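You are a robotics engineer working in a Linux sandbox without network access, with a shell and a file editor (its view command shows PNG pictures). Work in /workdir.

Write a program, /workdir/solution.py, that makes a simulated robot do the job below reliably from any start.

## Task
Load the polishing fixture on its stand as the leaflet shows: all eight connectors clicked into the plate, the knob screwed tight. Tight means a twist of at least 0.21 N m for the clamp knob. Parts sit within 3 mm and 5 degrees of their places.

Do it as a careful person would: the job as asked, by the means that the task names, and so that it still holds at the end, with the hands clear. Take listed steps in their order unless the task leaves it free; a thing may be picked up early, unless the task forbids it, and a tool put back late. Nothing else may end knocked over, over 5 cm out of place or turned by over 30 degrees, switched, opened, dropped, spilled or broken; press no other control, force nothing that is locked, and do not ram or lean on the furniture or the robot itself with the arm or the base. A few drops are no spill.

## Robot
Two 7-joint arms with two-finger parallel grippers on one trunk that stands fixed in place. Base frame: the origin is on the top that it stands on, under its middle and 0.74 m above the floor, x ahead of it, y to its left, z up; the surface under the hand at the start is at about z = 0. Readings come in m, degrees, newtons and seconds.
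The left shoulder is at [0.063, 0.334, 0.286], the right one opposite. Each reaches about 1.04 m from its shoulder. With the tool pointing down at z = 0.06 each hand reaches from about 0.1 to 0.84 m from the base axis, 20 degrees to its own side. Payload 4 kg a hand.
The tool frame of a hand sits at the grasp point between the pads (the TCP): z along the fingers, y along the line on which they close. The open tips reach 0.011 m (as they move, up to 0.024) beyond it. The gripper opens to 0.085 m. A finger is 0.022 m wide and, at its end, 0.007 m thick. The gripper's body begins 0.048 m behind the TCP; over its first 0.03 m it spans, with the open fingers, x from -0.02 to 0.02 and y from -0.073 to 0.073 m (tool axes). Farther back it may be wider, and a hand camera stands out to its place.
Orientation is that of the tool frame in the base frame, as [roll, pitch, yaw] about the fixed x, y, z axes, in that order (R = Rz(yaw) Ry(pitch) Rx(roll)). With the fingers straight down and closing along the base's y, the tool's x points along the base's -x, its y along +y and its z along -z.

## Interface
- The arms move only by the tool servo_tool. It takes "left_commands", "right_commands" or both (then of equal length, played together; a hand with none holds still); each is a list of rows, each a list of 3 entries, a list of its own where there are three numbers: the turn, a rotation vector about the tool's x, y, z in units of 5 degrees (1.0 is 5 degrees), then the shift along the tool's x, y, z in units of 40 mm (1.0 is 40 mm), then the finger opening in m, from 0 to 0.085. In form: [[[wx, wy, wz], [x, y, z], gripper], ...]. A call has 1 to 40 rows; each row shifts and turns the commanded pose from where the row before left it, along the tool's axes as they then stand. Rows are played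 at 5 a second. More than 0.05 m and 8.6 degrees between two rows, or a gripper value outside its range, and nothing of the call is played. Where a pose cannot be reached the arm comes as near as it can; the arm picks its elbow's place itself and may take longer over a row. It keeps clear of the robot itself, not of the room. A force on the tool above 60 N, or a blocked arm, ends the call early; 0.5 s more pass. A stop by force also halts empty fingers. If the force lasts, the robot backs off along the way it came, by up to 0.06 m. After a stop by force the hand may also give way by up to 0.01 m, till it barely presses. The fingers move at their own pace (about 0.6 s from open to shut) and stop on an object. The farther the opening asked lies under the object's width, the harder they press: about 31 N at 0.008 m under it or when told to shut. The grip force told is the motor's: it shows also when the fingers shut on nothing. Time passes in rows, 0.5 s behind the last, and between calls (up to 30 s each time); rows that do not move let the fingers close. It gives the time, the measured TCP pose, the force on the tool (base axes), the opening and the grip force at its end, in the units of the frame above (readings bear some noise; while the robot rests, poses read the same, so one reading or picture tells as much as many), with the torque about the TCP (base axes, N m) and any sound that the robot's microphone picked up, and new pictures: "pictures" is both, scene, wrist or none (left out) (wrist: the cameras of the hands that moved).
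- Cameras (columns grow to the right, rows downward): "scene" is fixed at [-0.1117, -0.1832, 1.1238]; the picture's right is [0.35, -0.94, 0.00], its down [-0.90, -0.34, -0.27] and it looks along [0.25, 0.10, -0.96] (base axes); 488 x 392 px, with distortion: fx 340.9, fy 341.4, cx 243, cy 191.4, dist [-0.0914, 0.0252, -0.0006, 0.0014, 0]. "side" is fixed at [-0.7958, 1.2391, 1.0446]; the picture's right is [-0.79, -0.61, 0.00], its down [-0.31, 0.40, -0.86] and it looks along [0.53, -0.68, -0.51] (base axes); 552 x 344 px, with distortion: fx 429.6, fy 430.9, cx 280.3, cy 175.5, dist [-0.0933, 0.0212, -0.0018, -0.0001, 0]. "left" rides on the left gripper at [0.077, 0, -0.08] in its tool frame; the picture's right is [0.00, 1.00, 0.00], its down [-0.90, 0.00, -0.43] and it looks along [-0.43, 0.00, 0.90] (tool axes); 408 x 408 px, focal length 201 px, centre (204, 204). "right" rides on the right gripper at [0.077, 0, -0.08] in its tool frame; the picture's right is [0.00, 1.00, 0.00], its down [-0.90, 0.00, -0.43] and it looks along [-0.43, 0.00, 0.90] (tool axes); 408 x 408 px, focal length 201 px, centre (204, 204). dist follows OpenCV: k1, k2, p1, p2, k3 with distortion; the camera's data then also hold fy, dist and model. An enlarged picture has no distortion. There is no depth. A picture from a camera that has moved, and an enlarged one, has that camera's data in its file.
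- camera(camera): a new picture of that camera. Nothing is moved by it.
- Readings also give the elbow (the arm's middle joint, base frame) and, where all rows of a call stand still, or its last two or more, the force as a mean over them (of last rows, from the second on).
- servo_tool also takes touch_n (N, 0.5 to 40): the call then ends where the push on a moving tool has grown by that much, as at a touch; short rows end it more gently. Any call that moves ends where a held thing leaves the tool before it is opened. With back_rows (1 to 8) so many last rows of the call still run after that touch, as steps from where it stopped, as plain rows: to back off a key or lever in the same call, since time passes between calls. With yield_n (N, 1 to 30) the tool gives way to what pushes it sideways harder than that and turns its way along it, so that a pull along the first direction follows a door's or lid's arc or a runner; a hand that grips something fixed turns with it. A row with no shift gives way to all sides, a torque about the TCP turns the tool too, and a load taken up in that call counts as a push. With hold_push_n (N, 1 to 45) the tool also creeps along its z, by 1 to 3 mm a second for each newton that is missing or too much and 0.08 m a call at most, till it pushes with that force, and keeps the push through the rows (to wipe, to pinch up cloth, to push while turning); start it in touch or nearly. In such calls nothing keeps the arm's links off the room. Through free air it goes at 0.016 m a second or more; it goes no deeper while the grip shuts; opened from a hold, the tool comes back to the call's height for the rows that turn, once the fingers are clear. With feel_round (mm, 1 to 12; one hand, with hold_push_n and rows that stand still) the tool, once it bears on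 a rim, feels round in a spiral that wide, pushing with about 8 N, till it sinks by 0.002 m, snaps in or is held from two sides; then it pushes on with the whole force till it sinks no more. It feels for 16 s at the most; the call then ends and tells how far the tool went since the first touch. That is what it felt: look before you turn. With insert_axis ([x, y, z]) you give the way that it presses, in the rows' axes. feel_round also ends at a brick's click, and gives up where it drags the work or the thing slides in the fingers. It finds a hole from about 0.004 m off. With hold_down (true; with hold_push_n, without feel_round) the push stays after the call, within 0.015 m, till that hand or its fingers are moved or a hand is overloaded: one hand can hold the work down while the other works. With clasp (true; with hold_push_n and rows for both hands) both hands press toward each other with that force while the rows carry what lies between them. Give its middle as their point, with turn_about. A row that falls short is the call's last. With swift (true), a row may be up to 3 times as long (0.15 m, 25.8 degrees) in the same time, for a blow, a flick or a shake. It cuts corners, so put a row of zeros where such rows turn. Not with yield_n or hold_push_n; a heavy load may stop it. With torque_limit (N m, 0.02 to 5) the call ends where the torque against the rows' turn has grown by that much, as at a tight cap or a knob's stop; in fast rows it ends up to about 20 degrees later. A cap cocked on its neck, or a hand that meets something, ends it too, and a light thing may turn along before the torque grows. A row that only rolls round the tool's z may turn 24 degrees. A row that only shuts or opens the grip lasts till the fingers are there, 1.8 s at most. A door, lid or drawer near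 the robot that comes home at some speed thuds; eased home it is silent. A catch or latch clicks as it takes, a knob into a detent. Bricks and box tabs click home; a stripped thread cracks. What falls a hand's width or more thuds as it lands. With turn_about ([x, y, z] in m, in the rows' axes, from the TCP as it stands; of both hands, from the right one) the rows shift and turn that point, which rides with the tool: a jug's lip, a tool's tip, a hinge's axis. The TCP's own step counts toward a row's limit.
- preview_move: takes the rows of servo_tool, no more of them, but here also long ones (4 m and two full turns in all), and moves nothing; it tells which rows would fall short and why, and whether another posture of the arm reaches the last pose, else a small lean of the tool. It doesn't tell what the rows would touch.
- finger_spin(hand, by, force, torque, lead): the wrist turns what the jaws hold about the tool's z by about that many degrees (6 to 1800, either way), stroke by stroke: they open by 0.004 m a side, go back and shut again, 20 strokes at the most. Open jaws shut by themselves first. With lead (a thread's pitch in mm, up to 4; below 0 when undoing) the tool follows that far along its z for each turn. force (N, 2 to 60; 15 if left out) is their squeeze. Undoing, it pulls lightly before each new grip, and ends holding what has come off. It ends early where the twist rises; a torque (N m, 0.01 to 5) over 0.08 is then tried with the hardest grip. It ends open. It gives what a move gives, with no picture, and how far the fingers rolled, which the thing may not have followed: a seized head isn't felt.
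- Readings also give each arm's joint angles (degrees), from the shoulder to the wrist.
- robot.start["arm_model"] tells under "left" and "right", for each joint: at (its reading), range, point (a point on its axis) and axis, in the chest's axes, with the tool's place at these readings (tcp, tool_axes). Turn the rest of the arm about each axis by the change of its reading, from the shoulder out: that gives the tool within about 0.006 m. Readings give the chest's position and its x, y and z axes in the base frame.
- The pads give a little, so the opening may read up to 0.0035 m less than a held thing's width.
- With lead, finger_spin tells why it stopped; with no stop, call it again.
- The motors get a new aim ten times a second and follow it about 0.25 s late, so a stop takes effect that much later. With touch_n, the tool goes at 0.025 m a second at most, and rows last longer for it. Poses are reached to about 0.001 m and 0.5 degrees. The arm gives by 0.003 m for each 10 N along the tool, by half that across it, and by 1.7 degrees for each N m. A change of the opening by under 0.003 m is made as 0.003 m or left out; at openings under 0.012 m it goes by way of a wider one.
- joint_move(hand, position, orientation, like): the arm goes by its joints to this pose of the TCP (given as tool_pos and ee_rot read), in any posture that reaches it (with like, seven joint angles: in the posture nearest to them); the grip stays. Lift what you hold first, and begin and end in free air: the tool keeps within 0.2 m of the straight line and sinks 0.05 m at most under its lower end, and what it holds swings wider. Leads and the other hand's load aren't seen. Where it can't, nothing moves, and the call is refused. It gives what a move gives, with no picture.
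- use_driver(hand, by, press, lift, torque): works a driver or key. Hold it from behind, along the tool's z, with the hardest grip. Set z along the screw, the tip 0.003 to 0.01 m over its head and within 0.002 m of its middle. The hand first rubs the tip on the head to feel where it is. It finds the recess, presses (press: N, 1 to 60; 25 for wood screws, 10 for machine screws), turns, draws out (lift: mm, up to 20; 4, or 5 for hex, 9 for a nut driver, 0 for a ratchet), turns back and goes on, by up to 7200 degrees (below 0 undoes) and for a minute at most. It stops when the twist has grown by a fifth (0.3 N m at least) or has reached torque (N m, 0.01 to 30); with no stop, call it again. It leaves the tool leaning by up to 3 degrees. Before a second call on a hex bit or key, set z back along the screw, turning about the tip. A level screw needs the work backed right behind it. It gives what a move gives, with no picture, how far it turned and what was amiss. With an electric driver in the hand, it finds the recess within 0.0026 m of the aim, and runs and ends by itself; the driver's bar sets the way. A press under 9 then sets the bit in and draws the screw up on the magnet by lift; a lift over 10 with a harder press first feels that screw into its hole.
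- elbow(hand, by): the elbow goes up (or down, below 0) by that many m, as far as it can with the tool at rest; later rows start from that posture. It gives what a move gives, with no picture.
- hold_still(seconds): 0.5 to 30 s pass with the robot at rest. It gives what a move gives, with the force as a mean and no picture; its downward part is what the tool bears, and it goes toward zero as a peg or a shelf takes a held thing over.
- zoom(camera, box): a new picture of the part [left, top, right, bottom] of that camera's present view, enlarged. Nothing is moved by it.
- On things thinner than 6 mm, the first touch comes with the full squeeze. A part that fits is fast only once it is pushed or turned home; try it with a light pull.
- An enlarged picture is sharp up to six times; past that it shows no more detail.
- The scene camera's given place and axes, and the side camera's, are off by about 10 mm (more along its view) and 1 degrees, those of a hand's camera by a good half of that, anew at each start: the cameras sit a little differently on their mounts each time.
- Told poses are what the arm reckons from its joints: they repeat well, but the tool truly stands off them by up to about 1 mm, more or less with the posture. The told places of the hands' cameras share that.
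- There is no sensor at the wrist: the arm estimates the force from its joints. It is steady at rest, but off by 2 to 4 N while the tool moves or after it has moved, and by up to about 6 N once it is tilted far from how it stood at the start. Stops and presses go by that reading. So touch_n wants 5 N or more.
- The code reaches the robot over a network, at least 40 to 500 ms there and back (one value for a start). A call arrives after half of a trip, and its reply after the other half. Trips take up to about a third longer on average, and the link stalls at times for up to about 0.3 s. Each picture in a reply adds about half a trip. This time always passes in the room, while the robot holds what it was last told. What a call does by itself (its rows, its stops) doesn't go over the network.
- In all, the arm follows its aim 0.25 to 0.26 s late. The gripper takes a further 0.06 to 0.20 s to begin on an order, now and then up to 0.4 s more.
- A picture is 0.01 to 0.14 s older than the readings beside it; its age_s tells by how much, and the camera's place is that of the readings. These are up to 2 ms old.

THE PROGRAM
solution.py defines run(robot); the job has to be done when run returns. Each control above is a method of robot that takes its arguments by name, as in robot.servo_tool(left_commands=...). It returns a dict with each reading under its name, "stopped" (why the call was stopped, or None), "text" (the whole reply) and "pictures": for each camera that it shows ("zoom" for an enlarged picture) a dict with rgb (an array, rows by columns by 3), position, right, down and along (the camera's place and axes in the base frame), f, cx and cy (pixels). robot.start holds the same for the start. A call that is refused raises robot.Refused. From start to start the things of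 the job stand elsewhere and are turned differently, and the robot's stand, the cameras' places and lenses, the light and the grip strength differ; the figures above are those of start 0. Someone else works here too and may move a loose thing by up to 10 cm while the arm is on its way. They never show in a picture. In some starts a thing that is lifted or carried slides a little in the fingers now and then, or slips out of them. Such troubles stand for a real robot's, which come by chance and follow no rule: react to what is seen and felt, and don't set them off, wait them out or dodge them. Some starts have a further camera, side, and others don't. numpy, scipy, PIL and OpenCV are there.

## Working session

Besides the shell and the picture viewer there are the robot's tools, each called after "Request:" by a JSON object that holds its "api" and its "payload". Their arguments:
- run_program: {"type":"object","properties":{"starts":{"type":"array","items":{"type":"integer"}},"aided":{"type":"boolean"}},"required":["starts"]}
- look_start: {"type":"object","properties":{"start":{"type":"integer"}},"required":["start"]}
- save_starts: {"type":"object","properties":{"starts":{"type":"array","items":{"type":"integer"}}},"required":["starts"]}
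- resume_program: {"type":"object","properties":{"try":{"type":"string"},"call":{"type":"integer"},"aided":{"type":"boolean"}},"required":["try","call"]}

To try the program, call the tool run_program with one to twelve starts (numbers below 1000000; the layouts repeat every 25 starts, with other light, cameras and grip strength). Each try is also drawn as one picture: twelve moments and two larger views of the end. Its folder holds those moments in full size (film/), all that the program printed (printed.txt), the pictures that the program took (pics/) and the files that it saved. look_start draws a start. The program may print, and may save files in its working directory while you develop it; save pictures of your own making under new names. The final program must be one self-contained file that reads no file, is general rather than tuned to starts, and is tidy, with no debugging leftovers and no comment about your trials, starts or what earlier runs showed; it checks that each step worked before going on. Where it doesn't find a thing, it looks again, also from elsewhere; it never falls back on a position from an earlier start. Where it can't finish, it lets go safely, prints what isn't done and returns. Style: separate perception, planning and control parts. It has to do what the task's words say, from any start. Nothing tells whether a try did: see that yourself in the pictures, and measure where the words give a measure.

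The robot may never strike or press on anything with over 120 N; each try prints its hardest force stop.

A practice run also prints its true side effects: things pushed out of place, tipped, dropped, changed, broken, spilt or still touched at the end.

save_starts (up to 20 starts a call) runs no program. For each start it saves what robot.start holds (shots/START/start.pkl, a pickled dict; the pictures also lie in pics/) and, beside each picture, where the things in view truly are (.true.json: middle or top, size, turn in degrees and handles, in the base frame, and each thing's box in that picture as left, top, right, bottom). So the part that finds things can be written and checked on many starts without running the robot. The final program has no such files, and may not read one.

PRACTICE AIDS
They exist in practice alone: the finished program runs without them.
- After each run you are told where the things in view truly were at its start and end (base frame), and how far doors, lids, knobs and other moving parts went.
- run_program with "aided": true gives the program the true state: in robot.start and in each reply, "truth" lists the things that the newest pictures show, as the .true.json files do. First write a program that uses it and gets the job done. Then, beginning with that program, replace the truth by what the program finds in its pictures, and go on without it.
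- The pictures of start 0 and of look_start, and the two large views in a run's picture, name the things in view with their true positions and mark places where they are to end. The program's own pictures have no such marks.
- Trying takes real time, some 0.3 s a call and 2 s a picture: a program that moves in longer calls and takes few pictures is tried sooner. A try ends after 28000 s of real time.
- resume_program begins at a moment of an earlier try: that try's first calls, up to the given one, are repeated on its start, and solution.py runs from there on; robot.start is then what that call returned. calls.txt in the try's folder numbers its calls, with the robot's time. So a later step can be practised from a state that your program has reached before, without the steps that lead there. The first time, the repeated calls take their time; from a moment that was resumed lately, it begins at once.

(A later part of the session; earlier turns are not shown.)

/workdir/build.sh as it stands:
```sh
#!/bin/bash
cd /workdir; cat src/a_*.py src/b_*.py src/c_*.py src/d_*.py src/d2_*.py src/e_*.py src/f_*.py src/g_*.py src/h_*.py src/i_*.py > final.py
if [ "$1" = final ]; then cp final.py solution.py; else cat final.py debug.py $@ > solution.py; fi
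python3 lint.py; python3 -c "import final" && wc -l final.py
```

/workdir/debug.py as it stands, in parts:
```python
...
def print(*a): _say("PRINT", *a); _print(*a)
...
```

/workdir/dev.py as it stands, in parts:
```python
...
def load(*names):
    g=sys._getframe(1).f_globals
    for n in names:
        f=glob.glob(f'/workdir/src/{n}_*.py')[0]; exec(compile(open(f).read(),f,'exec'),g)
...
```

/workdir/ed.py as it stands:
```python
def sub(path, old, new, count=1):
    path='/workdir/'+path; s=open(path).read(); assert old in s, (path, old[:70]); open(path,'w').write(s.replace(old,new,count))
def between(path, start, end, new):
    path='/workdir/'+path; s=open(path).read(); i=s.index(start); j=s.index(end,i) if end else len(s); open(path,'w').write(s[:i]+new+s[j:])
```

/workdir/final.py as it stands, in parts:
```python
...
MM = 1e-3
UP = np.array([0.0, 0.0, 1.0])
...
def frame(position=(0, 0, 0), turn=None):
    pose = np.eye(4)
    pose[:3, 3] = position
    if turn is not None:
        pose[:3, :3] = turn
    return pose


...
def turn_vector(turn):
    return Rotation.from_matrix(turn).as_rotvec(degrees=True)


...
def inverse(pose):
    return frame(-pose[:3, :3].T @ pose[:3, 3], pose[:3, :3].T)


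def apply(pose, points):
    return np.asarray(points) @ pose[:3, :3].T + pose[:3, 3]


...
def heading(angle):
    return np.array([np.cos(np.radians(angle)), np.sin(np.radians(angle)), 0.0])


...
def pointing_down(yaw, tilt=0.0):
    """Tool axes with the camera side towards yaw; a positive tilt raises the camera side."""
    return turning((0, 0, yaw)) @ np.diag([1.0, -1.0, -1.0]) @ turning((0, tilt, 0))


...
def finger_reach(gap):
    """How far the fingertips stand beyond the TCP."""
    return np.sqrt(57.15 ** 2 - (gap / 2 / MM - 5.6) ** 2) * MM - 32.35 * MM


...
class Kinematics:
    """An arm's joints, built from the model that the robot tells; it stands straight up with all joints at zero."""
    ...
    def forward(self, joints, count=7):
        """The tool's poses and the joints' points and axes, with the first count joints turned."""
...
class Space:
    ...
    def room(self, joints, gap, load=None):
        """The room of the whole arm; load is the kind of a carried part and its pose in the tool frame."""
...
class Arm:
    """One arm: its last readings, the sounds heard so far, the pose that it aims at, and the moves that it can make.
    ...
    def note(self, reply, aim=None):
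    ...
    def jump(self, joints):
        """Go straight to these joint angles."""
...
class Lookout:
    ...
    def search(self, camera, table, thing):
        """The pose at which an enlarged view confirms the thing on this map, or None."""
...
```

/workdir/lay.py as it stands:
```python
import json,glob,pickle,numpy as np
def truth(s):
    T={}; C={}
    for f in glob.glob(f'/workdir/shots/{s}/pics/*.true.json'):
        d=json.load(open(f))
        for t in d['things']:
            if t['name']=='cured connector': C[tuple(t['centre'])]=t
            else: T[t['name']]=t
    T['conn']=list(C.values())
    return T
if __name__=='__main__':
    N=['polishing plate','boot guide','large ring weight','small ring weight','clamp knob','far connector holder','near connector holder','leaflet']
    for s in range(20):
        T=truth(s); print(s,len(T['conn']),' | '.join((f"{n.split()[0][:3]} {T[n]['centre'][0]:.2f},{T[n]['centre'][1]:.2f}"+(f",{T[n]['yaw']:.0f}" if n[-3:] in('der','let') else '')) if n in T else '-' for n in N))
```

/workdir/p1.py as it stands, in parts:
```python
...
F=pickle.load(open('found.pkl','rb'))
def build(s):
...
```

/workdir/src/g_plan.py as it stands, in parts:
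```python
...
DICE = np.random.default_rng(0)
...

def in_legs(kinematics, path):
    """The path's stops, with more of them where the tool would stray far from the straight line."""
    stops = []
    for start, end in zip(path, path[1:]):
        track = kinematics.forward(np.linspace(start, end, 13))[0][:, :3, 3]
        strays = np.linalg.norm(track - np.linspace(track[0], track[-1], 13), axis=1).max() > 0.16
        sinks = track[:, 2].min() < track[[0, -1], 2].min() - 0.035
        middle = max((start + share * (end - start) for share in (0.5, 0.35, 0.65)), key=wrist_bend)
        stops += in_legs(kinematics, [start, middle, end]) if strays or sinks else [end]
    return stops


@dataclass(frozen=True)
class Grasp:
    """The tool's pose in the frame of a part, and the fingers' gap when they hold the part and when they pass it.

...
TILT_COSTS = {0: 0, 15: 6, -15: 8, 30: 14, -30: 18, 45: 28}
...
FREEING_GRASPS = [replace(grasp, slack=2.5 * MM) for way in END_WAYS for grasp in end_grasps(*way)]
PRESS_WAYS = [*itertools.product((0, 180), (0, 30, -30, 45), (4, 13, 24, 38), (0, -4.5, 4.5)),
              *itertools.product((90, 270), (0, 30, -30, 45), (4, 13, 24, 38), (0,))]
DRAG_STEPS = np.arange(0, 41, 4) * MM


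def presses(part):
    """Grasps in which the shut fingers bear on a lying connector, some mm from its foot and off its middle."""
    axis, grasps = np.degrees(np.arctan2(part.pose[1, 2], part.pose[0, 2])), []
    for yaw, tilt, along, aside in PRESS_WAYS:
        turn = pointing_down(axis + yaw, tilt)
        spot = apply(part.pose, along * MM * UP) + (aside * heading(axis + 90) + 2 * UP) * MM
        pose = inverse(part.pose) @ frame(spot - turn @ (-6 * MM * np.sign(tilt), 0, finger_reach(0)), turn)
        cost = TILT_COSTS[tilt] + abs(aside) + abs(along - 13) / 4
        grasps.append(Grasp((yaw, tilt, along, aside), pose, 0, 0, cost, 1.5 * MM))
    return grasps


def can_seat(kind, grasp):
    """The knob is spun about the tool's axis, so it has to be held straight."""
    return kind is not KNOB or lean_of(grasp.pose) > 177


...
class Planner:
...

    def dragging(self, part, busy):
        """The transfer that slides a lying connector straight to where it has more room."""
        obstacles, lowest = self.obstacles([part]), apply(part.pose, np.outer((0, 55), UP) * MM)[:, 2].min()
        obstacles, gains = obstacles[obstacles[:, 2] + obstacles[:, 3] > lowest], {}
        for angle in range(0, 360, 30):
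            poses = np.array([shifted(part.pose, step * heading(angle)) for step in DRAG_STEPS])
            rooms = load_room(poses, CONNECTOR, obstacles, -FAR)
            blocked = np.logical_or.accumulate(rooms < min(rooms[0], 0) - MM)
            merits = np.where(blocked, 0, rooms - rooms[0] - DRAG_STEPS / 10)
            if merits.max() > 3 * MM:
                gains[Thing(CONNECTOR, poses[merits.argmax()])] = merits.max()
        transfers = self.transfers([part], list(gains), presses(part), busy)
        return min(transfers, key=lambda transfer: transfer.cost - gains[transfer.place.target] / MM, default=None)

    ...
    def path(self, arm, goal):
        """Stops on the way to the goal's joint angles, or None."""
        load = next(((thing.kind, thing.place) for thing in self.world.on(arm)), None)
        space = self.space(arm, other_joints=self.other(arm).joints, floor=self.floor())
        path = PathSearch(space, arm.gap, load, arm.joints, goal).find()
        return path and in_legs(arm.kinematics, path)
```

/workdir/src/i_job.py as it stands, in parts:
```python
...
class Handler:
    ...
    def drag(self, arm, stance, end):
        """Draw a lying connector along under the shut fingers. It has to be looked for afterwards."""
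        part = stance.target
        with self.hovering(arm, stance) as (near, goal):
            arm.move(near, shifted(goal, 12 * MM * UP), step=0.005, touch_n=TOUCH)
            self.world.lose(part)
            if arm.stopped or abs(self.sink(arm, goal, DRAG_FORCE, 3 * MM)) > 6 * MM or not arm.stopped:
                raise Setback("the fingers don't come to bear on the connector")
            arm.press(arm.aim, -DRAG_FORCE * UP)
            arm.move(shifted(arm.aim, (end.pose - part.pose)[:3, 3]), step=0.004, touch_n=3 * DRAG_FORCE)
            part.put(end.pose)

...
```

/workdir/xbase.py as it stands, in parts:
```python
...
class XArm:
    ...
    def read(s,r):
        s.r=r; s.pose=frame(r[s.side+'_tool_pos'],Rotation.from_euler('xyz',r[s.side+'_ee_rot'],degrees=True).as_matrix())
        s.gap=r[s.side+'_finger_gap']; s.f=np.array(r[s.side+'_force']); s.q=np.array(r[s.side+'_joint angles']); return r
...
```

```bash
cd /workdir && show(){ awk -v a=$2 -v b=$3 '{n=substr($1,2)+0; if(n>=a&&n<=b) print}' runs/037_start$1/debug.txt | grep -v "fit#\|PRINT Setback: a joint" | cut -c1-170; echo; }; show 2 296 318; show 3 148 170; show 3 174 199; show 18 345 364; grep -n "60 N\|above" runs/037_start9/debug.txt | cut -c1-250
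```

```text
[296 t382]   joint r  [ 464.1 -584.9  170.8] F[-3.5  0.1 -0.8] g9.2 dq1 q[ -61.   40.  -44.   88. -156.  -66.  -77.]   
[297 t382]   held#117 connector d[0. 0. 0.] r[-0.  0.  0.] s0.00/0.00 at [ 463.97 -583.96  148.2 ]
[299 t385]   servo r  [ 464.6 -584.    40.3] F[0.2 1.  0.3] g8.9   
[300 t385]   held#118 connector d[0. 0. 0.] r[-0.  0.  0.] s0.00/0.00 at [ 464.46 -583.06   17.7 ]
[301 t386]   servo r  [ 464.1 -583.9   33.7] F[-0.7 -0.5  0.6] g8.9   
[302 t388]   servo r {'touch_n': 9} [ 464.6 -583.5   26.8] F[-0.7 -0.7  1.8] g8.9 TOUCH  
[303 t389]   servo r  [ 464.6 -583.7   26.7] F[-0.7 -0.7  1.5] g16.8   
[304 t391]   servo r  [ 464.6 -583.7  167.8] F[ 0.6 -2.2  0.7] g16.8   
[305 t391] PICK connector right (62, 3) c0 [ 464.7 -583.1    4. ]
[306 t394]   joint r  [ 463.8 -581.   160.4] F[ 0.1 -0.6  1. ] g16.8 dq1 q[ -48.   35.  -31.   93. -153.  -60.  -83.]   
[307 t396]   joint r  [ 464.7 -559.2  173.2] F[-2.3 -3.4 -0.2] g16.8 dq1 q[ -12.   26.   -0.  108. -141.  -47. -104.]   
[311 t399]   servo r  [ 464.6 -559.4   81.7] F[ 1.5 -1.1  0.8] g16.8   
[313 t402]   servo r {'touch_n': 9} [ 465.1 -559.9   32. ] F[-1.  -2.7  1.1] g16.8   
[314 t404]   servo r {'touch_n': 9} [ 464.6 -560.    26.5] F[-0.4 -2.2  4.6] g16.8   
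[315 t404]   servo r  [ 464.6 -560.1   27.7] F[ 0.6 -2.5  0.4] g16.8   
[316 t406]   servo r  [ 464.6 -560.2   27.8] F[ 0.4 -2.3  0.7] g8.9   
[317 t408]   servo r  [ 464.3 -559.7  174.4] F[-0.7 -3.1 -0.5] g8.9   
[317 t408] PLACE connector right (62, 3) c1 [ 604.7 -543.1    0. ] STAGE
[318 t408] REFUSED joint_move it found no way there; nothing moved [ 14.  38.  20. 129. -46. -43.   2.] [ 585. -523.  169.]
[318 t408] PLACE connector right (62, 3) c0 [ 544.57 -583.37    0.  ] STAGE

[148 t196]   joint l  [ 222.2 -277.7  170.6] F[-2.7  0.   1.2] g8.7 dq1 q[75. 50. -1. 53.  1. 76. 15.]   
[149 t196]   held#66 connector d[0. 0. 0.] r[-0. -0.  0.] s0.00/0.00 at [ 222.32 -291.44  150.82]
[151 t198]   servo l  [ 222.3 -278.7   38.7] F[0.9 0.8 1.7] g8.7   
[152 t198]   held#67 connector d[0. 0. 0.] r[ 0. -0.  0.] s0.00/0.00 at [ 222.3  -292.44   18.92]
[153 t200]   servo l  [ 222.3 -278.3   31.6] F[ 0.4 -0.5  1.2] g8.7   
[154 t201]   servo l {'touch_n': 9} [ 222.4 -278.6   24.3] F[0.7 0.  2. ] g8.7 TOUCH  
[155 t203]   servo l  [ 222.3 -278.2   24.2] F[0.5 0.1 1.2] g16.7   
[156 t205]   servo l  [ 221.9 -278.2  165.4] F[-1.4 -0.2  2.1] g16.7   
[157 t205] PICK connector left (-35, 3) c0 [ 222.   -291.52    4.  ]
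[158 t208]   joint l  [ 256.2 -303.1  171.7] F[-1.5 -0.7  2.6] g16.7 dq1 q[73. 43. -4. 72. 10. 49.  4.]   
[159 t213]   joint l  [ 221.8 -261.6  169.8] F[1.  1.  2.4] g16.7 dq3 q[ 62.  35.  -3. 120.  40. -32. -18.]   
[163 t216]   servo l  [ 222.1 -261.7   77.6] F[-1.   1.8 -0.4] g16.7   
[165 t220]   servo l {'touch_n': 9} [ 222.3 -261.7   28.1] F[-1.1 -0.4  0.4] g16.7   
[166 t221]   servo l {'touch_n': 9} [ 222.5 -262.    23. ] F[-1.8  1.2  5.2] g16.7   
[167 t222]   servo l  [ 222.5 -261.8   23.5] F[-1.6  0.5  2.3] g16.7   
[168 t223]   servo l  [ 222.2 -261.9   23.8] F[-1.7  0.5  2.4] g8.7   
[169 t226]   servo l  [ 222.3 -262.3  169.2] F[-1.2 -0.6  0.6] g8.7   
[169 t226] PLACE connector left (-35, 3) c1 [ 382.   -431.52    0.  ] STAGE
[170 t226] REFUSED joint_move it found no way there; nothing moved [ 76.  60.  45.  54. 111. -58.  61.] [ 382. -407.  175.]
[170 t226] PLACE connector left (-35, 3) c1 [ 282.2  -331.46    0.  ] STAGE

[174 t226] REFUSED joint_move it found no way there; nothing moved [ 39.  41. -20.  87. 152. -52.  98.] [ 257. -197.  174.]
[174 t226] PRINT EXP too many setbacks in a row
[174 t226] TRUTH [([0.222, -0.265, 0.149], 0.0, 90)] [([0.326, -0.189], -88.0), ([0.166, -0.113], -86.0)]
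[175 t228]   servo l  [ 222.  -262.1  170.1] F[-1.5 -0.5  1.1] g8.7   
[176 t229]   servo l {'touch_n': 9} [ 222.  -262.2  170.2] F[-1.2 -0.4  0.9] g8.7   
[177 t238]   servo l {'touch_n': 9} [ 222.  -264.8   23.7] F[-0.7  0.3 -0.2] g8.7 TOUCH  
[178 t239]   servo l  [ 221.7 -264.1   23.6] F[ 0.   0.1 -0.6] g16.7   
[179 t242]   servo l  [ 222.5 -264.8  170.3] F[-0.8  0.9  2.1] g16.7   
[179 t242] PICK connector left (-35, 3) c0 [ 221.96 -294.07    4.05]
[183 t245]   servo l  [ 223.2 -264.9   76.8] F[ 0.7 -0.3  0.6] g16.7   
[185 t248]   servo l {'touch_n': 9} [ 223.9 -263.5   27.7] F[-0.3  0.5  0.8] g16.7   
[186 t250]   servo l {'touch_n': 9} [ 223.8 -263.8   22.6] F[0.2 1.4 4.5] g16.7   
[187 t250]   servo l  [ 223.8 -263.8   22.6] F[0.  0.1 1.6] g16.7   
[188 t252]   servo l  [ 223.7 -263.7   23.6] F[0.3 0.2 1.3] g9.3   
[189 t254]   servo l  [ 224.  -263.8  168.5] F[0.3 1.4 2.9] g9.3   
[189 t254] PLACE connector left (-35, 3) c0 [ 381.96 -434.07    0.  ] STAGE
[190 t254] REFUSED joint_move it found no way there; nothing moved [ 68.  56.  20.  52. 134. -49.  53.] [ 382. -410.  175.]
[190 t254] PLACE connector left (-35, 3) c0 [ 243.52 -214.03    0.  ] STAGE
[191 t254] REFUSED joint_move it found no way there; nothing moved [ 51.  39.   0.  87. 137. -58. 109.] [ 258. -200.  175.]
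[191 t254] PLACE connector left (-35, 3) c0 [ 283.52 -334.03    0.  ] STAGE
[192 t254] REFUSED joint_move it found no way there; nothing moved [ 63.  55.  20.  56. 126. -75. 100.] [ 298. -320.  175.]
[192 t254] PLACE connector left (-35, 3) c2 [ 363.52 -354.03    0.  ] STAGE
[193 t254] REFUSED joint_move it found no way there; nothing moved [ 89.  61.  70.  76.  89. -70.  78.] [ 364. -334.  175.]
[193 t254] PLACE connector left (-35, 3) c1 [ 283.52 -334.03    0.  ] STAGE
[194 t260]   joint l  [ 231.2 -370.8  291.3] F[-1.7  1.3 -0.6] g8.7 dq1 q[ 52.  41.  -9.  91.  83. -44.  18.]   
[195 t268]   joint l  [ 298.2 -319.1  175. ] F[0.3 0.7 2.2] g8.7 dq4 q[ 49.  55. -16.  55. 156. -64.  87.]   
[196 t268]   held#75 connector d[-0.9   0.18  1.78] r[-0.   -6.   -0.01] s0.38/0.31 at [ 283.17 -334.57  144.  ]
[197 t269]   servo l  [ 297.6 -319.9  215.1] F[0.5 0.4 0.9] g8.7   
[198 t269]   held#76 connector d[-0.91  0.21  1.79] r[-0.   -6.   -0.01] s0.40/0.30 at [ 282.59 -335.34  184.07]
[199 t271]   servo l  [ 298.6 -319.3  174.7] F[-1.7  0.3  0.2] g8.7   
[199 t271] PRINT Setback: the connector has slid in the fingers.
[199 t271] PLACE connector left (-35, 3) c2 [ 163.54 -434.75    0.  ] STAGE

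[345 t463]   servo l  [ 236.8 -144.5   97.2] F[-0.8 -0.8  1.2] g8.1   
[346 t463]   held#128 connector d[ 0.11  0.   -0.  ] r[-0.02 -0.    0.01] s0.64/0.56 at [ 237.02 -144.55   56.6 ]
[347 t464]   servo l  [ 237.4 -144.4   91. ] F[-0.2 -0.4  0.3] g8.1   
[348 t467]   servo l {'touch_n': 8} [ 236.8 -144.6   78.6] F[-1.6 -0.9  0.9] g8.1 TOUCH  
[349 t468]   servo l  [ 236.7 -144.3   77.7] F[-4.1 -0.6 13.2] g8.1   
[350 t469]   servo l  [ 236.6 -144.1   77.3] F[-3.8 -2.3 15.3] g8.1   
[351 t470]   servo l  [ 236.6 -144.1   73.5] F[-1.8 -4.8 11. ] g8.1  ['heard: snap'] 
[352 t472]   servo l  [ 236.6 -144.2   73.5] F[-1.  -0.5 -2.2] g8.1   
[353 t473]   servo l  [ 236.3 -145.1   74.3] F[-1.5  0.5 -0.8] g16.8   
[354 t475]   servo l  [ 236.6 -145.3  187.1] F[-1.6 -1.  -1.9] g16.8   
[355 t475] PICK connector left (90, 0) c11 [ 178.85 -305.09    7.7 ]
[356 t475] REFUSED joint_move it found no way there; nothing moved [ 79.  53.   0.  45.  -0.  82. -80.] [ 179. -305.  186.]
[356 t475] PICK connector left (90, 0) c12 [ 178.85 -305.09    7.7 ]
[357 t475] REFUSED joint_move it found no way there; nothing moved [ 73.  54. -20.  45.  16.  83. -87.] [ 179. -305.  186.]
[357 t475] PICK connector left (0, -15) c7 [ 178.85 -305.09    7.7 ]
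[358 t475] REFUSED joint_move it found no way there; nothing moved [  88.   42.   20.   72.  -21.   55. -156.] [ 179. -305.  187.]
[358 t475] PICK connector left (90, 0) c13 [ 178.85 -305.09    7.7 ]
[359 t480]   joint l  [ 199.7 -303.4  190.2] F[-1.  -0.9 -0.1] g16.8 dq1 q[  68.   55.  -34.   46.   30.   83. -102.]   
[360 t480] REFUSED joint_move it found no way there; nothing moved [ 66.  59. -45.  44.  37.  87. -96.] [ 179. -305.  186.]
[360 t480] PICK connector left (90, 0) c12 [ 178.85 -305.09    7.7 ]
[361 t482]   joint l  [ 196.  -291.3  182.8] F[-0.5 -0.5 -0.2] g16.8 dq2 q[ 72.  54. -19.  47.  18.  83. -95.]   
[362 t482] REFUSED joint_move it found no way there; nothing moved [ 86.  53.  20.  46. -16.  83. -73.] [ 179. -305.  186.]
[362 t482] PICK connector left (90, -15) c2 [ 178.85 -305.09    7.7 ]
[363 t487]   joint l  [ 179.1 -305.2  186.7] F[-0.9  0.5 -0.2] g16.8 dq4 q[ 84.  59.  41.  40. -48.  96. -61.]   

408:[441 t637]   servo r {'touch_n': 6} [ 246.9 -271.1   33.3] F[ 1.8 -1.2  2.3] g0.0 the force on the tool passed its limit at 60 N (the readings are from after the stop) ['stops so far: 1, the hardest at 60 N'] 
409:[442 t638]   servo r  [ 247.5 -271.2   32.7] F[ 2.  -0.8  5.4] g0.0  ['stops so far: 1, the hardest at 60 N'] 
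410:[443 t641]   servo r {'touch_n': 18} [ 244.9 -299.4   32.4] F[0.9 0.9 3.6] g0.0  ['stops so far: 1, the hardest at 60 N'] 
411:[444 t643]   servo r  [ 244.5 -300.9  172.1] F[ 2.6 -2.1  0.5] g0.0  ['stops so far: 1, the hardest at 60 N'] 
413:[445 t645]   joint r  [ 338.4 -358.4  217.9] F[ 1.1 -1.4 -0.5] g0.0 dq0 q[-11.  13.   0. 111.  -5.  70. -16.]  ['stops so far: 1, the hardest at 60 N'] 
414:[449 t648]   joint r  [ 385.7 -339.   295. ] F[-0.2 -0.9 -0.1] g0.0 dq2 q[ -4.   4.  -2. 105.   0.  71. -28.]  ['stops so far: 1, the hardest at 60 N'] 
417:[453 t652]   joint r  [ 238.4 -295.2  172.3] F[ 1.6 -1.9  1.4] g0.0 dq0 q[-10.  24.   0. 121. -12.  73. -11.]  ['stops so far: 1, the hardest at 60 N'] 
419:[457 t655]   servo r  [ 239.3 -295.5   81.1] F[ 2.2 -1.9  1.7] g16.8  ['stops so far: 1, the hardest at 60 N'] 
421:[459 t659]   servo r {'touch_n': 9} [ 240.4 -295.8   31.7] F[ 1.2 -0.9  1.8] g16.8  ['stops so far: 1, the hardest at 60 N'] 
422:[460 t660]   servo r {'touch_n': 9} [ 240.6 -296.    25.8] F[ 0.9 -2.4  4.5] g16.8  ['stops so far: 1, the hardest at 60 N'] 
423:[461 t661]   servo r  [ 240.6 -295.7   26.9] F[ 1.1 -1.6  2. ] g16.8  ['stops so far: 1, the hardest at 60 N'] 
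424:[462 t663]   servo r  [ 240.6 -295.6   26.9] F[ 1.2 -1.7  2. ] g8.8  ['stops so far: 1, the hardest at 60 N'] 
425:[463 t665]   servo r  [ 240.1 -296.1  172.9] F[-0.5 -0.9  0.6] g8.8  ['stops so far: 1, the hardest at 60 N'] 
427:[464 t668]   joint r  [ 268.8 -355.1  165.2] F[0.5 1.  1.7] g8.8 dq1 q[  4.  21.  15. 119.  -4.  69. -36.]  ['stops so far: 1, the hardest at 60 N'] 
428:[465 t671]   joint r  [ 427.4 -545.9  217.7] F[0.1 1.1 0. ] g8.8 dq1 q[ 26.  32.  66. 103. -14.  58. -62.]  ['stops so far: 1, the hardest at 60 N'] 
429:[466 t674]   joint r  [ 214.1 -443.4  171.9] F[ 1.2  0.6 -1. ] g8.8 dq1 q[  56.   49.   70.  129.   -1.   61. -116.]  ['stops so far: 1, the hardest at 60 N'] 
431:[469 t678]   servo r  [ 210.7 -447.    40.5] F[0.8 1.6 1. ] g8.8  ['stops so far: 1, the hardest at 60 N'] 
433:[471 t679]   servo r  [ 210.7 -446.6   33.6] F[1.6 1.  0.6] g8.8  ['stops so far: 1, the hardest at 60 N'] 
434:[472 t681]   servo r {'touch_n': 9} [ 210.1 -446.8   29.1] F[-0.6  1.5  0.2] g8.8 TOUCH ['stops so far: 1, the hardest at 60 N'] 
435:[473 t682]   servo r  [ 210.1 -446.9   29.1] F[-0.7  1.1 -0.5] g16.8  ['stops so far: 1, the hardest at 60 N'] 
436:[474 t684]   servo r  [ 210.9 -446.9  171.6] F[-0.2  2.6 -0.7] g16.8  ['stops so far: 1, the hardest at 60 N'] 
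439:[476 t687]   joint r  [ 195.  -463.3  187.4] F[ 0.8 -1.1  1.1] g16.8 dq1 q[  25.   33.  101.  130.  -25.   72. -133.]  ['stops so far: 1, the hardest at 60 N'] 
441:[480 t690]   servo r  [ 193.8 -463.4   96. ] F[-0.8 -1.4  1.5] g16.8  ['stops so far: 1, the hardest at 60 N'] 
443:[482 t694]   servo r {'touch_n': 9} [ 194.3 -463.5   42.5] F[ 0.7 -1.3  2. ] g16.8  ['stops so far: 1, the hardest at 60 N'] 
444:[483 t696]   servo r  [ 194.2 -463.4   42.4] F[ 0.8 -1.4  2.1] g8.0  ['stops so far: 1, the hardest at 60 N'] 
445:[484 t698]   servo r  [ 193.9 -463.4  187.1] F[-0.4 -0.4 -1.1] g8.0  ['stops so far: 1, the hardest at 60 N'] 
447:[485 t704]   joint r  [ 421.4 -429.8  205. ] F[ 0.2 -0.5  1.5] g8.0 dq1 q[  9.  12.  22. 116.   4.  47. -46.]  ['stops so far: 1, the hardest at 60 N'] 
448:[486 t709]   joint r  [235.8 -45.4 187. ] F[ 0.2 -1.8  2.3] g8.0 dq1 q[ -8.  17. -69. 127.  14.  35.  21.]  ['stops so far: 1, the hardest at 60 N'] 
451:[489 t712]   servo r  [236.7 -45.3 100.7] F[-1.1 -2.7  0.9] g8.0  ['stops so far: 1, the hardest at 60 N'] 
454:[491 t713]   servo r  [235.8 -45.4  93.6] F[ 0.7 -1.6  1.4] g8.0  ['stops so far: 1, the hardest at 60 N'] 
455:[492 t716]   servo r {'touch_n': 8} [236.3 -45.3  80.7] F[ 1.8 -1.1  1.2] g8.0 TOUCH ['stops so far: 1, the hardest at 60 N'] 
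456:[493 t717]   servo r  [236.2 -45.4  80. ] F[ 1.1 -2.  14. ] g8.0  ['stops so far: 1, the hardest at 60 N'] 
457:[494 t718]   servo r  [236.4 -45.4  79.2] F[ 0.3 -2.8 16.7] g8.0  ['stops so far: 1, the hardest at 60 N'] 
458:[495 t719]   servo r  [236.2 -45.4  77.1] F[ 1.4 -2.9 15.5] g8.0  ['stops so far: 1, the hardest at 60 N'] 
459:[496 t720]   servo r  [236.1 -45.3  75.5] F[ 1.8 -4.  16.2] g8.0  ['heard: snap', 'stops so far: 1, the hardest at 60 N'] 
460:[497 t721]   servo r  [236.3 -45.3  75.6] F[ 0.6 -1.6  2.4] g8.0  ['stops so far: 1, the hardest at 60 N'] 
461:[498 t722]   servo r  [236.3 -45.3  75.5] F[ 0.2 -2.1  2.5] g16.8  ['stops so far: 1, the hardest at 60 N'] 
462:[499 t724]   servo r  [236.  -45.6 188.1] F[ 1.3 -0.5  1.5] g16.8  ['stops so far: 1, the hardest at 60 N'] 
464:[501 t728]   joint r  [ 438.1 -338.4  280.9] F[-0.1 -1.9  0.7] g16.8 dq2 q[-34.   3. -36. 111.   7.  52.  11.]  ['stops so far: 1, the hardest at 60 N'] 
465:[502 t730]   joint r  [ 273.3 -632.8  446.9] F[-1.1  1.9 -0.3] g16.8 dq1 q[-54. -10.   1.  95.   0.  70.  -0.]  ['stops so far: 1, the hardest at 60 N'] 
466:[503 t734]   joint l  [558.7 210.5 360.2] F[-0.6  0.7 -0.6] g0.0 dq1 q[ 10.  22.   0.  70.  -5.  81. -24.]  ['stops so far: 1, the hardest at 60 N'] 
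467:[504 t738]   joint l  [ 157.7 -263.5  187. ] F[-0.3  0.   1.3] g0.0 dq2 q[ 74.  54.  -2.  45. -10.  91. -48.]  ['stops so far: 1, the hardest at 60 N'] 
469:[508 t741]   servo l  [ 157.6 -263.1   97.3] F[-0.7  0.4  0.4] g16.8  ['stops so far: 1, the hardest at 60 N'] 
471:[510 t745]   servo l {'touch_n': 9} [ 157.7 -262.7   50.2] F[ 0.  -0.2  0.4] g16.8  ['stops so far: 1, the hardest at 60 N'] 
472:[511 t746]   servo l  [ 157.7 -262.6   50. ] F[ 0.1 -0.1  0.3] g8.8  ['stops so far: 1, the hardest at 60 N'] 
473:[512 t748]   servo l  [ 157.5 -262.5  187.2] F[ 0.  -0.4 -0.4] g8.8  ['stops so far: 1, the hardest at 60 N'] 
475:[513 t755]   joint l  [209.9  18.5 186.7] F[ 1.  -1.5  0.9] g8.8 dq1 q[ 26.  27. -69. 119.  47.  61.  60.]  ['stops so far: 1, the hardest at 60 N'] 
478:[516 t757]   servo l  [210.5  18.6  99.9] F[-0.1  0.1 -1.4] g8.8  ['stops so far: 1, the hardest at 60 N'] 
481:[518 t759]   servo l  [210.2  19.6  92.5] F[0.2 0.4 0.3] g8.8  ['stops so far: 1, the hardest at 60 N'] 
482:[519 t761]   servo l {'touch_n': 8} [210.4  19.1  81.6] F[ 0.2  0.1 -1.6] g8.8 TOUCH ['stops so far: 1, the hardest at 60 N'] 
483:[520 t762]   servo l  [210.2  19.1  80.6] F[-1.5  0.1  9.9] g8.8  ['stops so far: 1, the hardest at 60 N'] 
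484:[521 t763]   servo l  [210.2  19.2  80.2] F[-2.2 -1.  10.8] g8.8  ['stops so far: 1, the hardest at 60 N'] 
485:[522 t764]   servo l  [210.2  19.1  79.3] F[-2.6  0.8 16.7] g8.8  ['stops so far: 1, the hardest at 60 N'] 
486:[523 t765]   servo l  [210.2  19.2  78.8] F[-3.5  0.8 18.6] g8.8  ['stops so far: 1, the hardest at 60 N'] 
487:[524 t766]   servo l  [210.3  19.   78.2] F[-4.8  0.4 21.2] g8.8  ['stops so far: 1, the hardest at 60 N'] 
488:[525 t767]   servo l  [210.7  19.1  74.8] F[-3.5 -0.2 16.4] g8.8  ['heard: snap', 'stops so far: 1, the hardest at 60 N'] 
489:[526 t769]   servo l  [210.9  19.   75.3] F[-1.   1.4 -1.3] g8.8  ['stops so far: 1, the hardest at 60 N'] 
490:[527 t770]   servo l  [210.8  18.9  76.3] F[-0.5  0.5  0.9] g16.8  ['stops so far: 1, the hardest at 60 N'] 
491:[528 t772]   servo l  [210.6  19.1 188.7] F[-1.3  0.   0.1] g16.8  ['stops so far: 1, the hardest at 60 N'] 
492:[530 t776]   joint l  [421.  316.9 282.3] F[ 0.3  0.  -0.9] g16.8 dq1 q[-13.   8. -32. 107.  22.  65.  31.]  ['stops so far: 1, the hardest at 60 N'] 
493:[531 t779]   joint l  [273.7 633.1 447.2] F[0.5 0.3 0.8] g16.8 dq2 q[-53. -10.   2.  95.   0.  70.  -0.]  ['stops so far: 1, the hardest at 60 N'] 
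```

```bash
cd /workdir && show(){ awk -v a=$2 -v b=$3 '{n=substr($1,2)+0; if(n>=a&&n<=b) print}' runs/037_start$1/debug.txt | grep "servo\|DRAG" | cut -c1-140; echo; }; show 13 101 112; show 13 227 239;  show 6 105 116; show 6 260 273; show 3 429 440; grep -n "def wrist_bend" -A3 final.py
```

```text
[101 t119] DRAG right (0, 0, 4, 4.5) c3 [301.26 -65.8    4.5 ] by [ 0. 40.  0.]
[106 t125]   servo r  [308.2 -67.9  80.7] F[0.5 0.5 0.7] g0.0   
[108 t127]   servo r {'touch_n': 9} [307.7 -67.6  43.2] F[ 1.  -0.9  2.1] g0.0   
[109 t129]   servo r {'touch_n': 6} [308.2 -67.3  33.4] F[0.7 0.1 3.1] g0.0 TOUCH  
[110 t130]   servo r  [307.7 -67.6  33.3] F[1.8 0.  8.9] g0.0   
[111 t133]   servo r {'touch_n': 18} [307.  -26.8  30.4] F[ 0.4 -1.   0.7] g0.0   
[112 t135]   servo r  [307.1 -26.9 171.5] F[ 1.2 -0.3  0.8] g0.0   

[227 t266] DRAG right (270, 30, 38, 0) c9 [ 356.4  -113.16    4.5 ] by [-20.    34.64   0.  ]
[233 t277]   servo r  [344.1 -76.   80.2] F[ 0.7 -0.3  2. ] g0.0   
[235 t280]   servo r {'touch_n': 9} [344.8 -74.4  42.8] F[ 0.7 -0.3  1.4] g0.0   
[236 t282]   servo r {'touch_n': 6} [344.5 -74.1  31.4] F[ 1.  -0.2  0.8] g0.0 TOUCH  
[237 t283]   servo r  [344.9 -74.9  31. ] F[ 1.2 -0.5  6.7] g0.0   
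[238 t285]   servo r {'touch_n': 18} [324.4 -42.9  28.5] F[1.9 1.3 0.6] g0.0   
[239 t288]   servo r  [324.2 -43.  172.1] F[ 1.  -1.  -0.6] g0.0   

[105 t131] DRAG right (180, -30, 4, 0) c0 [ 450.23 -331.32    4.  ] by [ 25.98 -15.     0.  ]
[110 t136]   servo r  [ 452.6 -332.9   79.8] F[-2.3  1.2 -1.1] g0.0   
[112 t139]   servo r {'touch_n': 9} [ 453.6 -333.9   41.7] F[-4.2  0.9  0.2] g0.0   
[113 t140]   servo r {'touch_n': 6} [ 453.8 -333.9   33.3] F[-2.7  1.1 -0.5] g0.0 TOUCH  
[114 t141]   servo r  [ 453.6 -334.2   33.1] F[-1.1  0.7  3.8] g0.0   
[115 t144]   servo r {'touch_n': 18} [ 478.3 -348.8   30.5] F[-3.3  1.4 -0.3] g0.0   
[116 t146]   servo r  [ 478.1 -349.   172.2] F[-2.3  0.7 -1.7] g0.0   

[260 t321] DRAG left (0, 45, 4, 0) c0 [ 188.96 -243.82    4.5 ] by [ 15.   -25.98   0.  ]
[267 t336]   servo l  [ 197.8 -242.4   76.6] F[-4.   0.8  1. ] g0.0   
[269 t339]   servo l {'touch_n': 9} [ 197.8 -242.7   40.4] F[-2.2  2.4  2.8] g0.0   
[270 t341]   servo l {'touch_n': 6} [ 198.4 -243.6   30.1] F[-2.6  2.4  1.6] g0.0 TOUCH  
[271 t342]   servo l  [ 198.2 -242.2   29.9] F[-1.9  1.8  5.2] g0.0   
[272 t344]   servo l {'touch_n': 18} [ 212.6 -267.2   26.4] F[-5.   2.1  0.2] g0.0   
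[273 t346]   servo l  [ 212.5 -266.6  168.6] F[-4.6  0.9 -0.7] g0.0   

[429 t598] DRAG left (180, 0, 13, 4.5) c2 [ 139.76 -167.55    4.5 ] by [-32.   0.   0.]
[434 t606]   servo l  [ 133.7 -154.7   80.9] F[ 0.1 -1.1  2.4] g0.0   
[436 t608]   servo l {'touch_n': 9} [ 134.  -154.5   42.6] F[-1.2  0.5  0.9] g0.0   
[437 t610]   servo l {'touch_n': 6} [ 134.2 -155.2   32.9] F[-1.   0.5  1.9] g0.0 TOUCH  
[438 t612]   servo l  [ 134.2 -155.1   32.8] F[-1.  -0.1  5.8] g0.0   
[439 t614]   servo l {'touch_n': 18} [ 101.3 -154.7   29.5] F[-0.1  0.7  2.4] g0.0   
[440 t616]   servo l  [ 101.7 -153.6  171.6] F[ 1.5 -0.5  0.4] g0.0   

1187:def wrist_bend(joints):
1188-    """How far the wrist is bent, up to what is enough: with a straight wrist, the robot finds no way to a stop."""
1189-    return min(abs(joints[5]), BENT)
1190-
```

```bash
cd /workdir && grep -c REFUSED runs/03[2345]_start*/debug.txt | grep -v ":0" | tr '\n' ' '; cat > j1.py <<'EOF'
from p1 import *
import re,glob
st,W,K=build(0)
def nums(s): return np.array([float(x) for x in re.findall(r'-?\d+\.?\d*',s)])
rows=[]
for d in sorted(glob.glob('runs/03[4-7]_start*')):
    try: lines=open(d+'/debug.txt').read().split('\n')
    except: continue
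    q={}; pos={}; gap={}; side=None
    for l in lines:
        m=re.search(r'(PICK|PLACE) .*?(left|right)|DRAG (left|right)',l)
        if m: side=(m.group(2) or m.group(3))[0]
        m=re.search(r'  (servo|joint|finge) (l|r) (\{.*?\})? ?\[(.*?)\] F.*? g(\S+)',l)
        if m:
            sd=m.group(2); p=nums(m.group(4))/1e3
            if m.group(1)=='joint':
                g=nums(re.search(r' q\[(.*?)\]',l).group(1))
                if sd in q and np.linalg.norm(pos[sd]-q[sd][1])<.03: rows.append((d,l[:6],sd,q[sd][0],g,True,gap[sd]))
                q[sd]=(g,p)
            pos[sd]=p; gap[sd]=float(m.group(5))
        if 'REFUSED joint' in l and side in q:
            a,b=re.findall(r'\[([^\[\]t]*?)\]',l)[-2:]; g=nums(a); p=nums(b)/1e3
            for sd in q:
                k=K['left' if sd=='l' else 'right']
                if np.linalg.norm(k.forward(g[None])[0][0][:3,3]-p)<.04: rows.append((d,l[:6],sd,q[sd][0],g,False,gap[sd]))
def feats(sd,a,b):
    k=K['left' if sd=='l' else 'right']; T,P,_=k.forward(np.linspace(a,b,25)); tr=T[:,:3,3]
    stray=np.linalg.norm(tr-np.linspace(tr[0],tr[-1],25),axis=1).max(); sink=tr[[0,-1],2].min()-tr[:,2].min()
    turn=np.array([np.linalg.norm(turn_vector(T[0,:3,:3].T@t[:3,:3])) for t in T]); lean=np.degrees(np.arccos(-T[:,2,2]))
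    loc=T[:,:3,:3].transpose(0,2,1)@UP; tip=np.degrees(np.arccos(np.clip(loc@loc[0],-1,1))); tip2=np.degrees(np.arccos(np.clip(loc@loc[-1],-1,1)))
    return np.array([stray*1e3,sink*1e3,(tr[:,2].max()-tr[[0,-1],2].max())*1e3,lean[0],lean[-1],lean.max(),np.minimum(tip,tip2).max(),np.abs(a-b).max()])
print('stray sink rise lean0 lean1 leanmax tip dq')
for r in rows:
    if not r[5]: print(r[0][5:],r[1],r[2],r[3],r[4],r[6],feats(*r[2:5]).round())
ok=np.array([[*feats(*r[2:5]),r[6]] for r in rows if r[5]]); print(len(ok)); print(np.percentile(ok,[50,95,99,100],axis=0).round())
held=ok[(ok[:,-1]>5)&(ok[:,-1]<10)]; print(len(held)); print(np.percentile(held,[50,95,99,100],axis=0).round())
EOF
python3 j1.py | cut -c1-200
```

```text
runs/032_start57/debug.txt:2 runs/033_start15/debug.txt:1 runs/033_start3/debug.txt:1 runs/033_start9/debug.txt:2 runs/034_start52/debug.txt:1 runs/035_start107/debug.txt:1 stray sink rise lean0 lean1 leanmax tip dq
034_start52 [178 t l [ 67.  54. -25.  42.  14.  73.  22.] [  72.   66.  -45.   27.   51.  105. -134.] 8.9 [ 12.   0.   0.  15.  15.  15.  12. 156.]
035_start107 [192 t l [ 56.  60. -22.  44. -12.  87.  87.] [  90.   28.    6.   92.   40.   82. -114.] 9.2 [ 60.  15.   0.  32.  46.  46.  50. 201.]
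037_start18 [356 t l [  82.   33.   20.   85.  -12.   64. -149.] [ 79.  53.   0.  45.  -0.  82. -80.] 16.8 [ 9.  0.  0.  0.  0.  1.  1. 69.]
037_start18 [357 t l [  82.   33.   20.   85.  -12.   64. -149.] [ 73.  54. -20.  45.  16.  83. -87.] 16.8 [14.  7.  0.  0.  0.  3.  3. 62.]
037_start18 [358 t l [  82.   33.   20.   85.  -12.   64. -149.] [  88.   42.   20.   72.  -21.   55. -156.] 16.8 [ 5.  0.  0.  0. 15. 15.  7. 13.]
037_start18 [360 t l [  68.   55.  -34.   46.   30.   83. -102.] [ 66.  59. -45.  44.  37.  87. -96.] 16.8 [ 1.  0.  0.  3.  0.  3.  2. 11.]
037_start18 [362 t l [ 72.  54. -19.  47.  18.  83. -95.] [ 86.  53.  20.  46. -16.  83. -73.] 16.8 [13.  6.  0.  3.  0.  4.  2. 39.]
037_start2 [318 t r [ -12.   26.   -0.  108. -141.  -47. -104.] [ 14.  38.  20. 129. -46. -43.   2.] 8.9 [ 80.   0.  25.  28.  62.  63.  64. 106.]
037_start2 [319 t r [ -12.   26.   -0.  108. -141.  -47. -104.] [ -9.  36.   0. 138. -38. -57.   4.] 8.9 [101.   0.  23.  28.  62.  63.  64. 108.]
037_start2 [320 t r [ -12.   26.   -0.  108. -141.  -47. -104.] [ 17.  37.   0. 129. -69. -56.  14.] 8.9 [ 59.   2.   5.  28.  62.  62.  62. 118.]
037_start2 [321 t r [ -12.   26.   -0.  108. -141.  -47. -104.] [ 32.  38.  20. 130. -67. -45.   8.] 8.9 [ 55.   1.   6.  28.  62.  62.  61. 112.]
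037_start2 [322 t r [ -12.   26.   -0.  108. -141.  -47. -104.] [ 49.  45.  45. 130. -59. -29.  -5.] 8.9 [58.  2.  0. 28. 62. 62. 64. 99.]
037_start3 [170 t l [ 62.  35.  -3. 120.  40. -32. -18.] [ 76.  60.  45.  54. 111. -58.  61.] 8.7 [67.  0. 32. 54. 35. 61. 67. 79.]
037_start3 [171 t l [ 62.  35.  -3. 120.  40. -32. -18.] [ 76.  39.  20.  89. 123. -33.  69.] 8.7 [40.  0.  0. 54. 35. 54. 61. 87.]
037_start3 [172 t l [ 62.  35.  -3. 120.  40. -32. -18.] [ 55.  54.   0.  56. 142. -68.  94.] 8.7 [126.   0.  67.  54.  35.  66.  72. 112.]
037_start3 [173 t l [ 62.  35.  -3. 120.  40. -32. -18.] [ 90.  44.  45.  89. 105. -46.  78.] 8.7 [27.  0.  0. 54. 36. 55. 62. 96.]
037_start3 [174 t l [ 62.  35.  -3. 120.  40. -32. -18.] [ 39.  41. -20.  87. 152. -52.  98.] 8.7 [100.   0.  39.  54.  35.  59.  66. 116.]
037_start3 [190 t l [ 62.  35.  -3. 120.  40. -32. -18.] [ 68.  56.  20.  52. 134. -49.  53.] 9.3 [71.  0. 26. 54. 36. 60. 65. 94.]
037_start3 [191 t l [ 62.  35.  -3. 120.  40. -32. -18.] [ 51.  39.   0.  87. 137. -58. 109.] 9.3 [ 91.   0.  41.  54.  36.  60.  68. 127.]
037_start3 [192 t l [ 62.  35.  -3. 120.  40. -32. -18.] [ 63.  55.  20.  56. 126. -75. 100.] 9.3 [117.   0.  71.  54.  35.  67.  72. 118.]
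037_start3 [193 t l [ 62.  35.  -3. 120.  40. -32. -18.] [ 89.  61.  70.  76.  89. -70.  78.] 9.3 [63.  0.  2. 54. 35. 59. 66. 96.]
1484
[[ 28.   0.   0.  14.  14.  15.   6.  44.  17.]
 [102.   9.   9.  40.  41.  51.  25.  90.  85.]
 [142.  19.  25.  62.  62.  67.  35. 127.  85.]
 [155.  29.  58.  75.  75.  83.  54. 186.  85.]]
325
[[ 16.   0.   0.  12.  12.  15.   1.  38.   9.]
 [ 73.  13.   8.  40.  46.  52.  26.  99.   9.]
 [102.  20.  12.  54.  62.  62.  39. 148.   9.]
 [155.  22.  19.  70.  70.  70.  49. 186.   9.]]
```

```bash
cd /workdir && cat > t.py <<'EOF'
from ed import *
between('src/g_plan.py','def in_legs(','@dataclass(frozen=True)\nclass Grasp','''def in_legs(kinematics, path):
    """The path's stops, with more of them where the tool would stray far from the straight line or swing wide."""
    stops = []
    for start, end in zip(path, path[1:]):
        tools = kinematics.forward(np.linspace(start, end, 13))[0]
        track, ups = tools[:, :3, 3], tools[:, 2, :3]
        strays = np.linalg.norm(track - np.linspace(track[0], track[-1], 13), axis=1).max() > 0.16
        sinks = track[:, 2].min() < track[[0, -1], 2].min() - 0.035
        swings = (ups @ ups[[0, -1]].T).max(axis=1).min() < 0.68
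        middle = max((start + share * (end - start) for share in (0.5, 0.35, 0.65)), key=wrist_bend)
        stops += in_legs(kinematics, [start, middle, end]) if strays or sinks or swings else [end]
    return stops


''')
between('src/g_plan.py','PRESS_WAYS =','DRAG_STEPS =','''PRESS_WAYS = [*itertools.product((0, 180), (0, 30, -30), (10, 22, 38), (0, -4, 4)),
              *itertools.product((90, 270), (0, 30, -30), (10, 22, 38), (0,))]
''')
between('src/g_plan.py','def presses(','def can_seat(','''def presses(part):
    """Grasps in which the shut fingers bear on a lying connector, some mm from its foot and off its middle.

    Their costs vary by chance, so that one that slides off isn't tried over and over.
    """
    axis, grasps = np.degrees(np.arctan2(part.pose[1, 2], part.pose[0, 2])), []
    for yaw, tilt, along, aside in PRESS_WAYS:
        turn = pointing_down(axis + yaw, tilt)
        spot = apply(part.pose, along * MM * UP) + (aside * heading(axis + 90) + 2 * UP) * MM
        pose = inverse(part.pose) @ frame(spot - turn @ (-6 * MM * np.sign(tilt), 0, finger_reach(0)), turn)
        cost = TILT_COSTS[tilt] + abs(aside) + along / 10 + 6 * DICE.random()
        grasps.append(Grasp((yaw, tilt, along, aside), pose, 0, 0, cost, 1.5 * MM))
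    return grasps


''')
between('src/g_plan.py','    def dragging(','        for angle in range(0, 360, 30):','''    def dragging(self, part, busy):
        """The transfer that slides a connector to where it has more room. Only one that lies flat on the mat will do."""
        if apply(part.pose, np.outer((0, 55), UP) * MM)[:, 2].max() > 7 * MM:
            return None
        obstacles, gains = self.obstacles([part]), {}
''')
sub('src/g_plan.py','''"""The transfer that slides a connector to where it has more room. Only one that lies flat on the mat will do."""''','''"""The transfer that slides a connector to where it has more room, if it lies flat on the mat."""''')
sub('src/i_job.py','DRAG_FORCE, 3 * MM','DRAG_FORCE, 2 * MM')
EOF
python3 t.py
cat > exp_jm.py <<'EOF'

def _run(robot):
    st = pickle.loads(bytes.fromhex(_ST))
    arm = Arm.__new__(Arm); arm.robot, arm.side, arm.opening, arm.heard = robot, "left", 0.0, ""
    arm.kinematics = Kinematics(st["arm_model"]["left"], frame(st["chest position"], np.transpose(st["chest axes"])))
    arm.note(robot.start); q0 = arm.joints.copy()
    for goal in ([51, 39, 0, 87, 137, -58, 109], [76, 39, 20, 89, 123, -33, 69], [76, 60, 45, 54, 111, -58, 61], [55, 54, 0, 56, 142, -68, 94]):
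        for g in (np.array(goal, float), q0):
            legs = in_legs(arm.kinematics, [arm.joints, g])
            try:
                for q in legs: arm.jump(q)
                print(len(legs), "ok")
            except Setback as e: print(len(legs), e)
EOF
python3 - <<'EOF'
import pickle
st=pickle.load(open('/workdir/shots/3/start.pkl','rb'))
open('/workdir/exp_jm.py','a').write('\n_ST="%s"\n'%pickle.dumps({k:st[k] for k in('arm_model','chest position','chest axes')}).hex())
EOF
./build.sh exp_jm.py | tail -3; awk '$2>220 && $2<227' runs/037_start3/calls.txt | cut -c1-80
```

```text
long lines []
DUPLICATES []
2348 final.py
169 221.0 s servo_tool
170 221.9 s servo_tool
171 223.2 s servo_tool
172 225.5 s servo_tool
```

Request:
{"api": "resume_program", "payload": {"try": "037_start3", "call": 172}}

```text
start 3: the program ran to its end; ended at 278 s after 12 calls; force stops 0; side effects: wp plug6 is still touched; picture: runs/038_start3/film.png
truly, at the start (base frame, m): polishing plate middle [0.213, 0.188, 0.047], turned 156.0 degrees; boot guide middle [0.264, 0.451, 0.015], turned 110.0 degrees; large ring weight middle [0.281, -0.431, 0.007], turned 53.0 degrees; small ring weight middle [0.486, -0.26, 0.007], turned -78.0 degrees; cured connector middle [0.161, -0.05, 0.036], turned -86.0 degrees; cured connector middle [0.164, -0.092, 0.036], turned -86.0 degrees; cured connector middle [0.167, -0.134, 0.036], turned -86.0 degrees; cured connector middle [0.323, -0.126, 0.036], turned -88.0 degrees; cured connector middle [0.325, -0.168, 0.036], turned -88.0 degrees; cured connector middle [0.326, -0.21, 0.036], turned -88.0 degrees; cured connector middle [0.328, -0.252, 0.036], turned -88.0 degrees; clamp knob middle [0.339, 0.158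, 0.009], turned -15.0 degrees; leaflet middle [0.492, 0.058, 0.133], turned -88.0 degrees; far connector holder middle [0.326, -0.189, 0.009], turned -88.0 degrees; near connector holder middle [0.166, -0.113, 0.009], turned -86.0 degrees
truly, at the end (base frame, m): polishing plate middle [0.256, 0.0, 0.077], turned 90.0 degrees; boot guide middle [0.264, 0.451, 0.015], turned 110.0 degrees; large ring weight middle [0.281, -0.431, 0.007], turned 53.0 degrees; small ring weight middle [0.486, -0.26, 0.007], turned -78.0 degrees; cured connector middle [0.161, -0.05, 0.036], turned -86.0 degrees; cured connector middle [0.164, -0.092, 0.036], turned -86.0 degrees; cured connector middle [0.167, -0.134, 0.036], turned -86.0 degrees; cured connector middle [0.3, -0.018, 0.061], turned -90.0 degrees; cured connector middle [0.325, -0.168, 0.036], turned -88.0 degrees; cured connector middle [0.221, -0.265, 0.149], turned 0.0 degrees; clamp knob middle [0.339, 0.158, 0.009], turned -15.0 degrees; far connector holder middle [0.326, -0.189, 0.009], turned -88.0 degrees; near connector holder middle [0.166, -0.113, 0.009], turned -86.0 degrees; leaflet middle [0.492, 0.058, 0.133], turned -88.0 degrees
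2 a joint move was refused: it found no way there; nothing moved
1 ok
2 ok
2 ok
2 ok
2 ok
2 a joint move was refused: it found no way there; nothing moved
1 ok
end {'calls': 12, 't': 277.9, 'pics': 0}
```

```bash
cd /workdir && python3 - <<'EOF'
s=open('exp_jm.py').read(); st=s[s.index('_ST="'):]
open('exp_jm.py','w').write('''
def _run(robot):
    st = pickle.loads(bytes.fromhex(_ST))
    arm = Arm.__new__(Arm); arm.robot, arm.side, arm.opening, arm.heard = robot, "left", 0.0, ""
    arm.kinematics = Kinematics(st["arm_model"]["left"], frame(st["chest position"], np.transpose(st["chest axes"])))
    arm.note(robot.start); q0 = arm.joints.copy(); out = []
    goals = [q0 + s * (np.array(g) - q0) for g in ([51, 39, 0, 87, 137, -58, 109], [55, 54, 0, 56, 142, -68, 94]) for s in (.25, .35, .42, .5, .65, .8)]
    goals += [q0 + d for d in ([0,0,0,0,0,0,60],[0,0,0,0,0,0,100],[0,0,0,0,0,0,140],[0,0,0,0,0,0,-100],[0,0,0,0,50,0,0],[0,0,0,0,90,0,0],[0,0,0,0,50,0,60],[0,0,0,0,50,0,-60],[0,0,0,0,90,0,-60],[0,0,0,-30,50,0,60],[0,0,0,-30,0,0,90])]
    for g in goals:
        T = arm.kinematics.forward(np.linspace(arm.joints, g, 13))[0]; ups = T[:, 2, :3]
        f = f"{g.round()} tip{np.degrees(np.arccos(np.clip(ups @ ups[0], -1, 1)))[[3,6,9,12]].round()} lean{np.degrees(np.arccos(-T[[6,12],2,2])).round()} xup{ups[[0,6,12],0].round(2)} z{(T[:,2,3].min()*1e3).round()}"
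        try:
            arm.jump(g); r = "ok"
            try: arm.jump(q0)
            except Setback: print("stuck", f); return
        except Setback as e: r = "REFUSED" if "refused" in str(e) else str(e)
        print(r, f)

'''+st)
EOF
./build.sh exp_jm.py | tail -1
```

```text
2348 final.py
```

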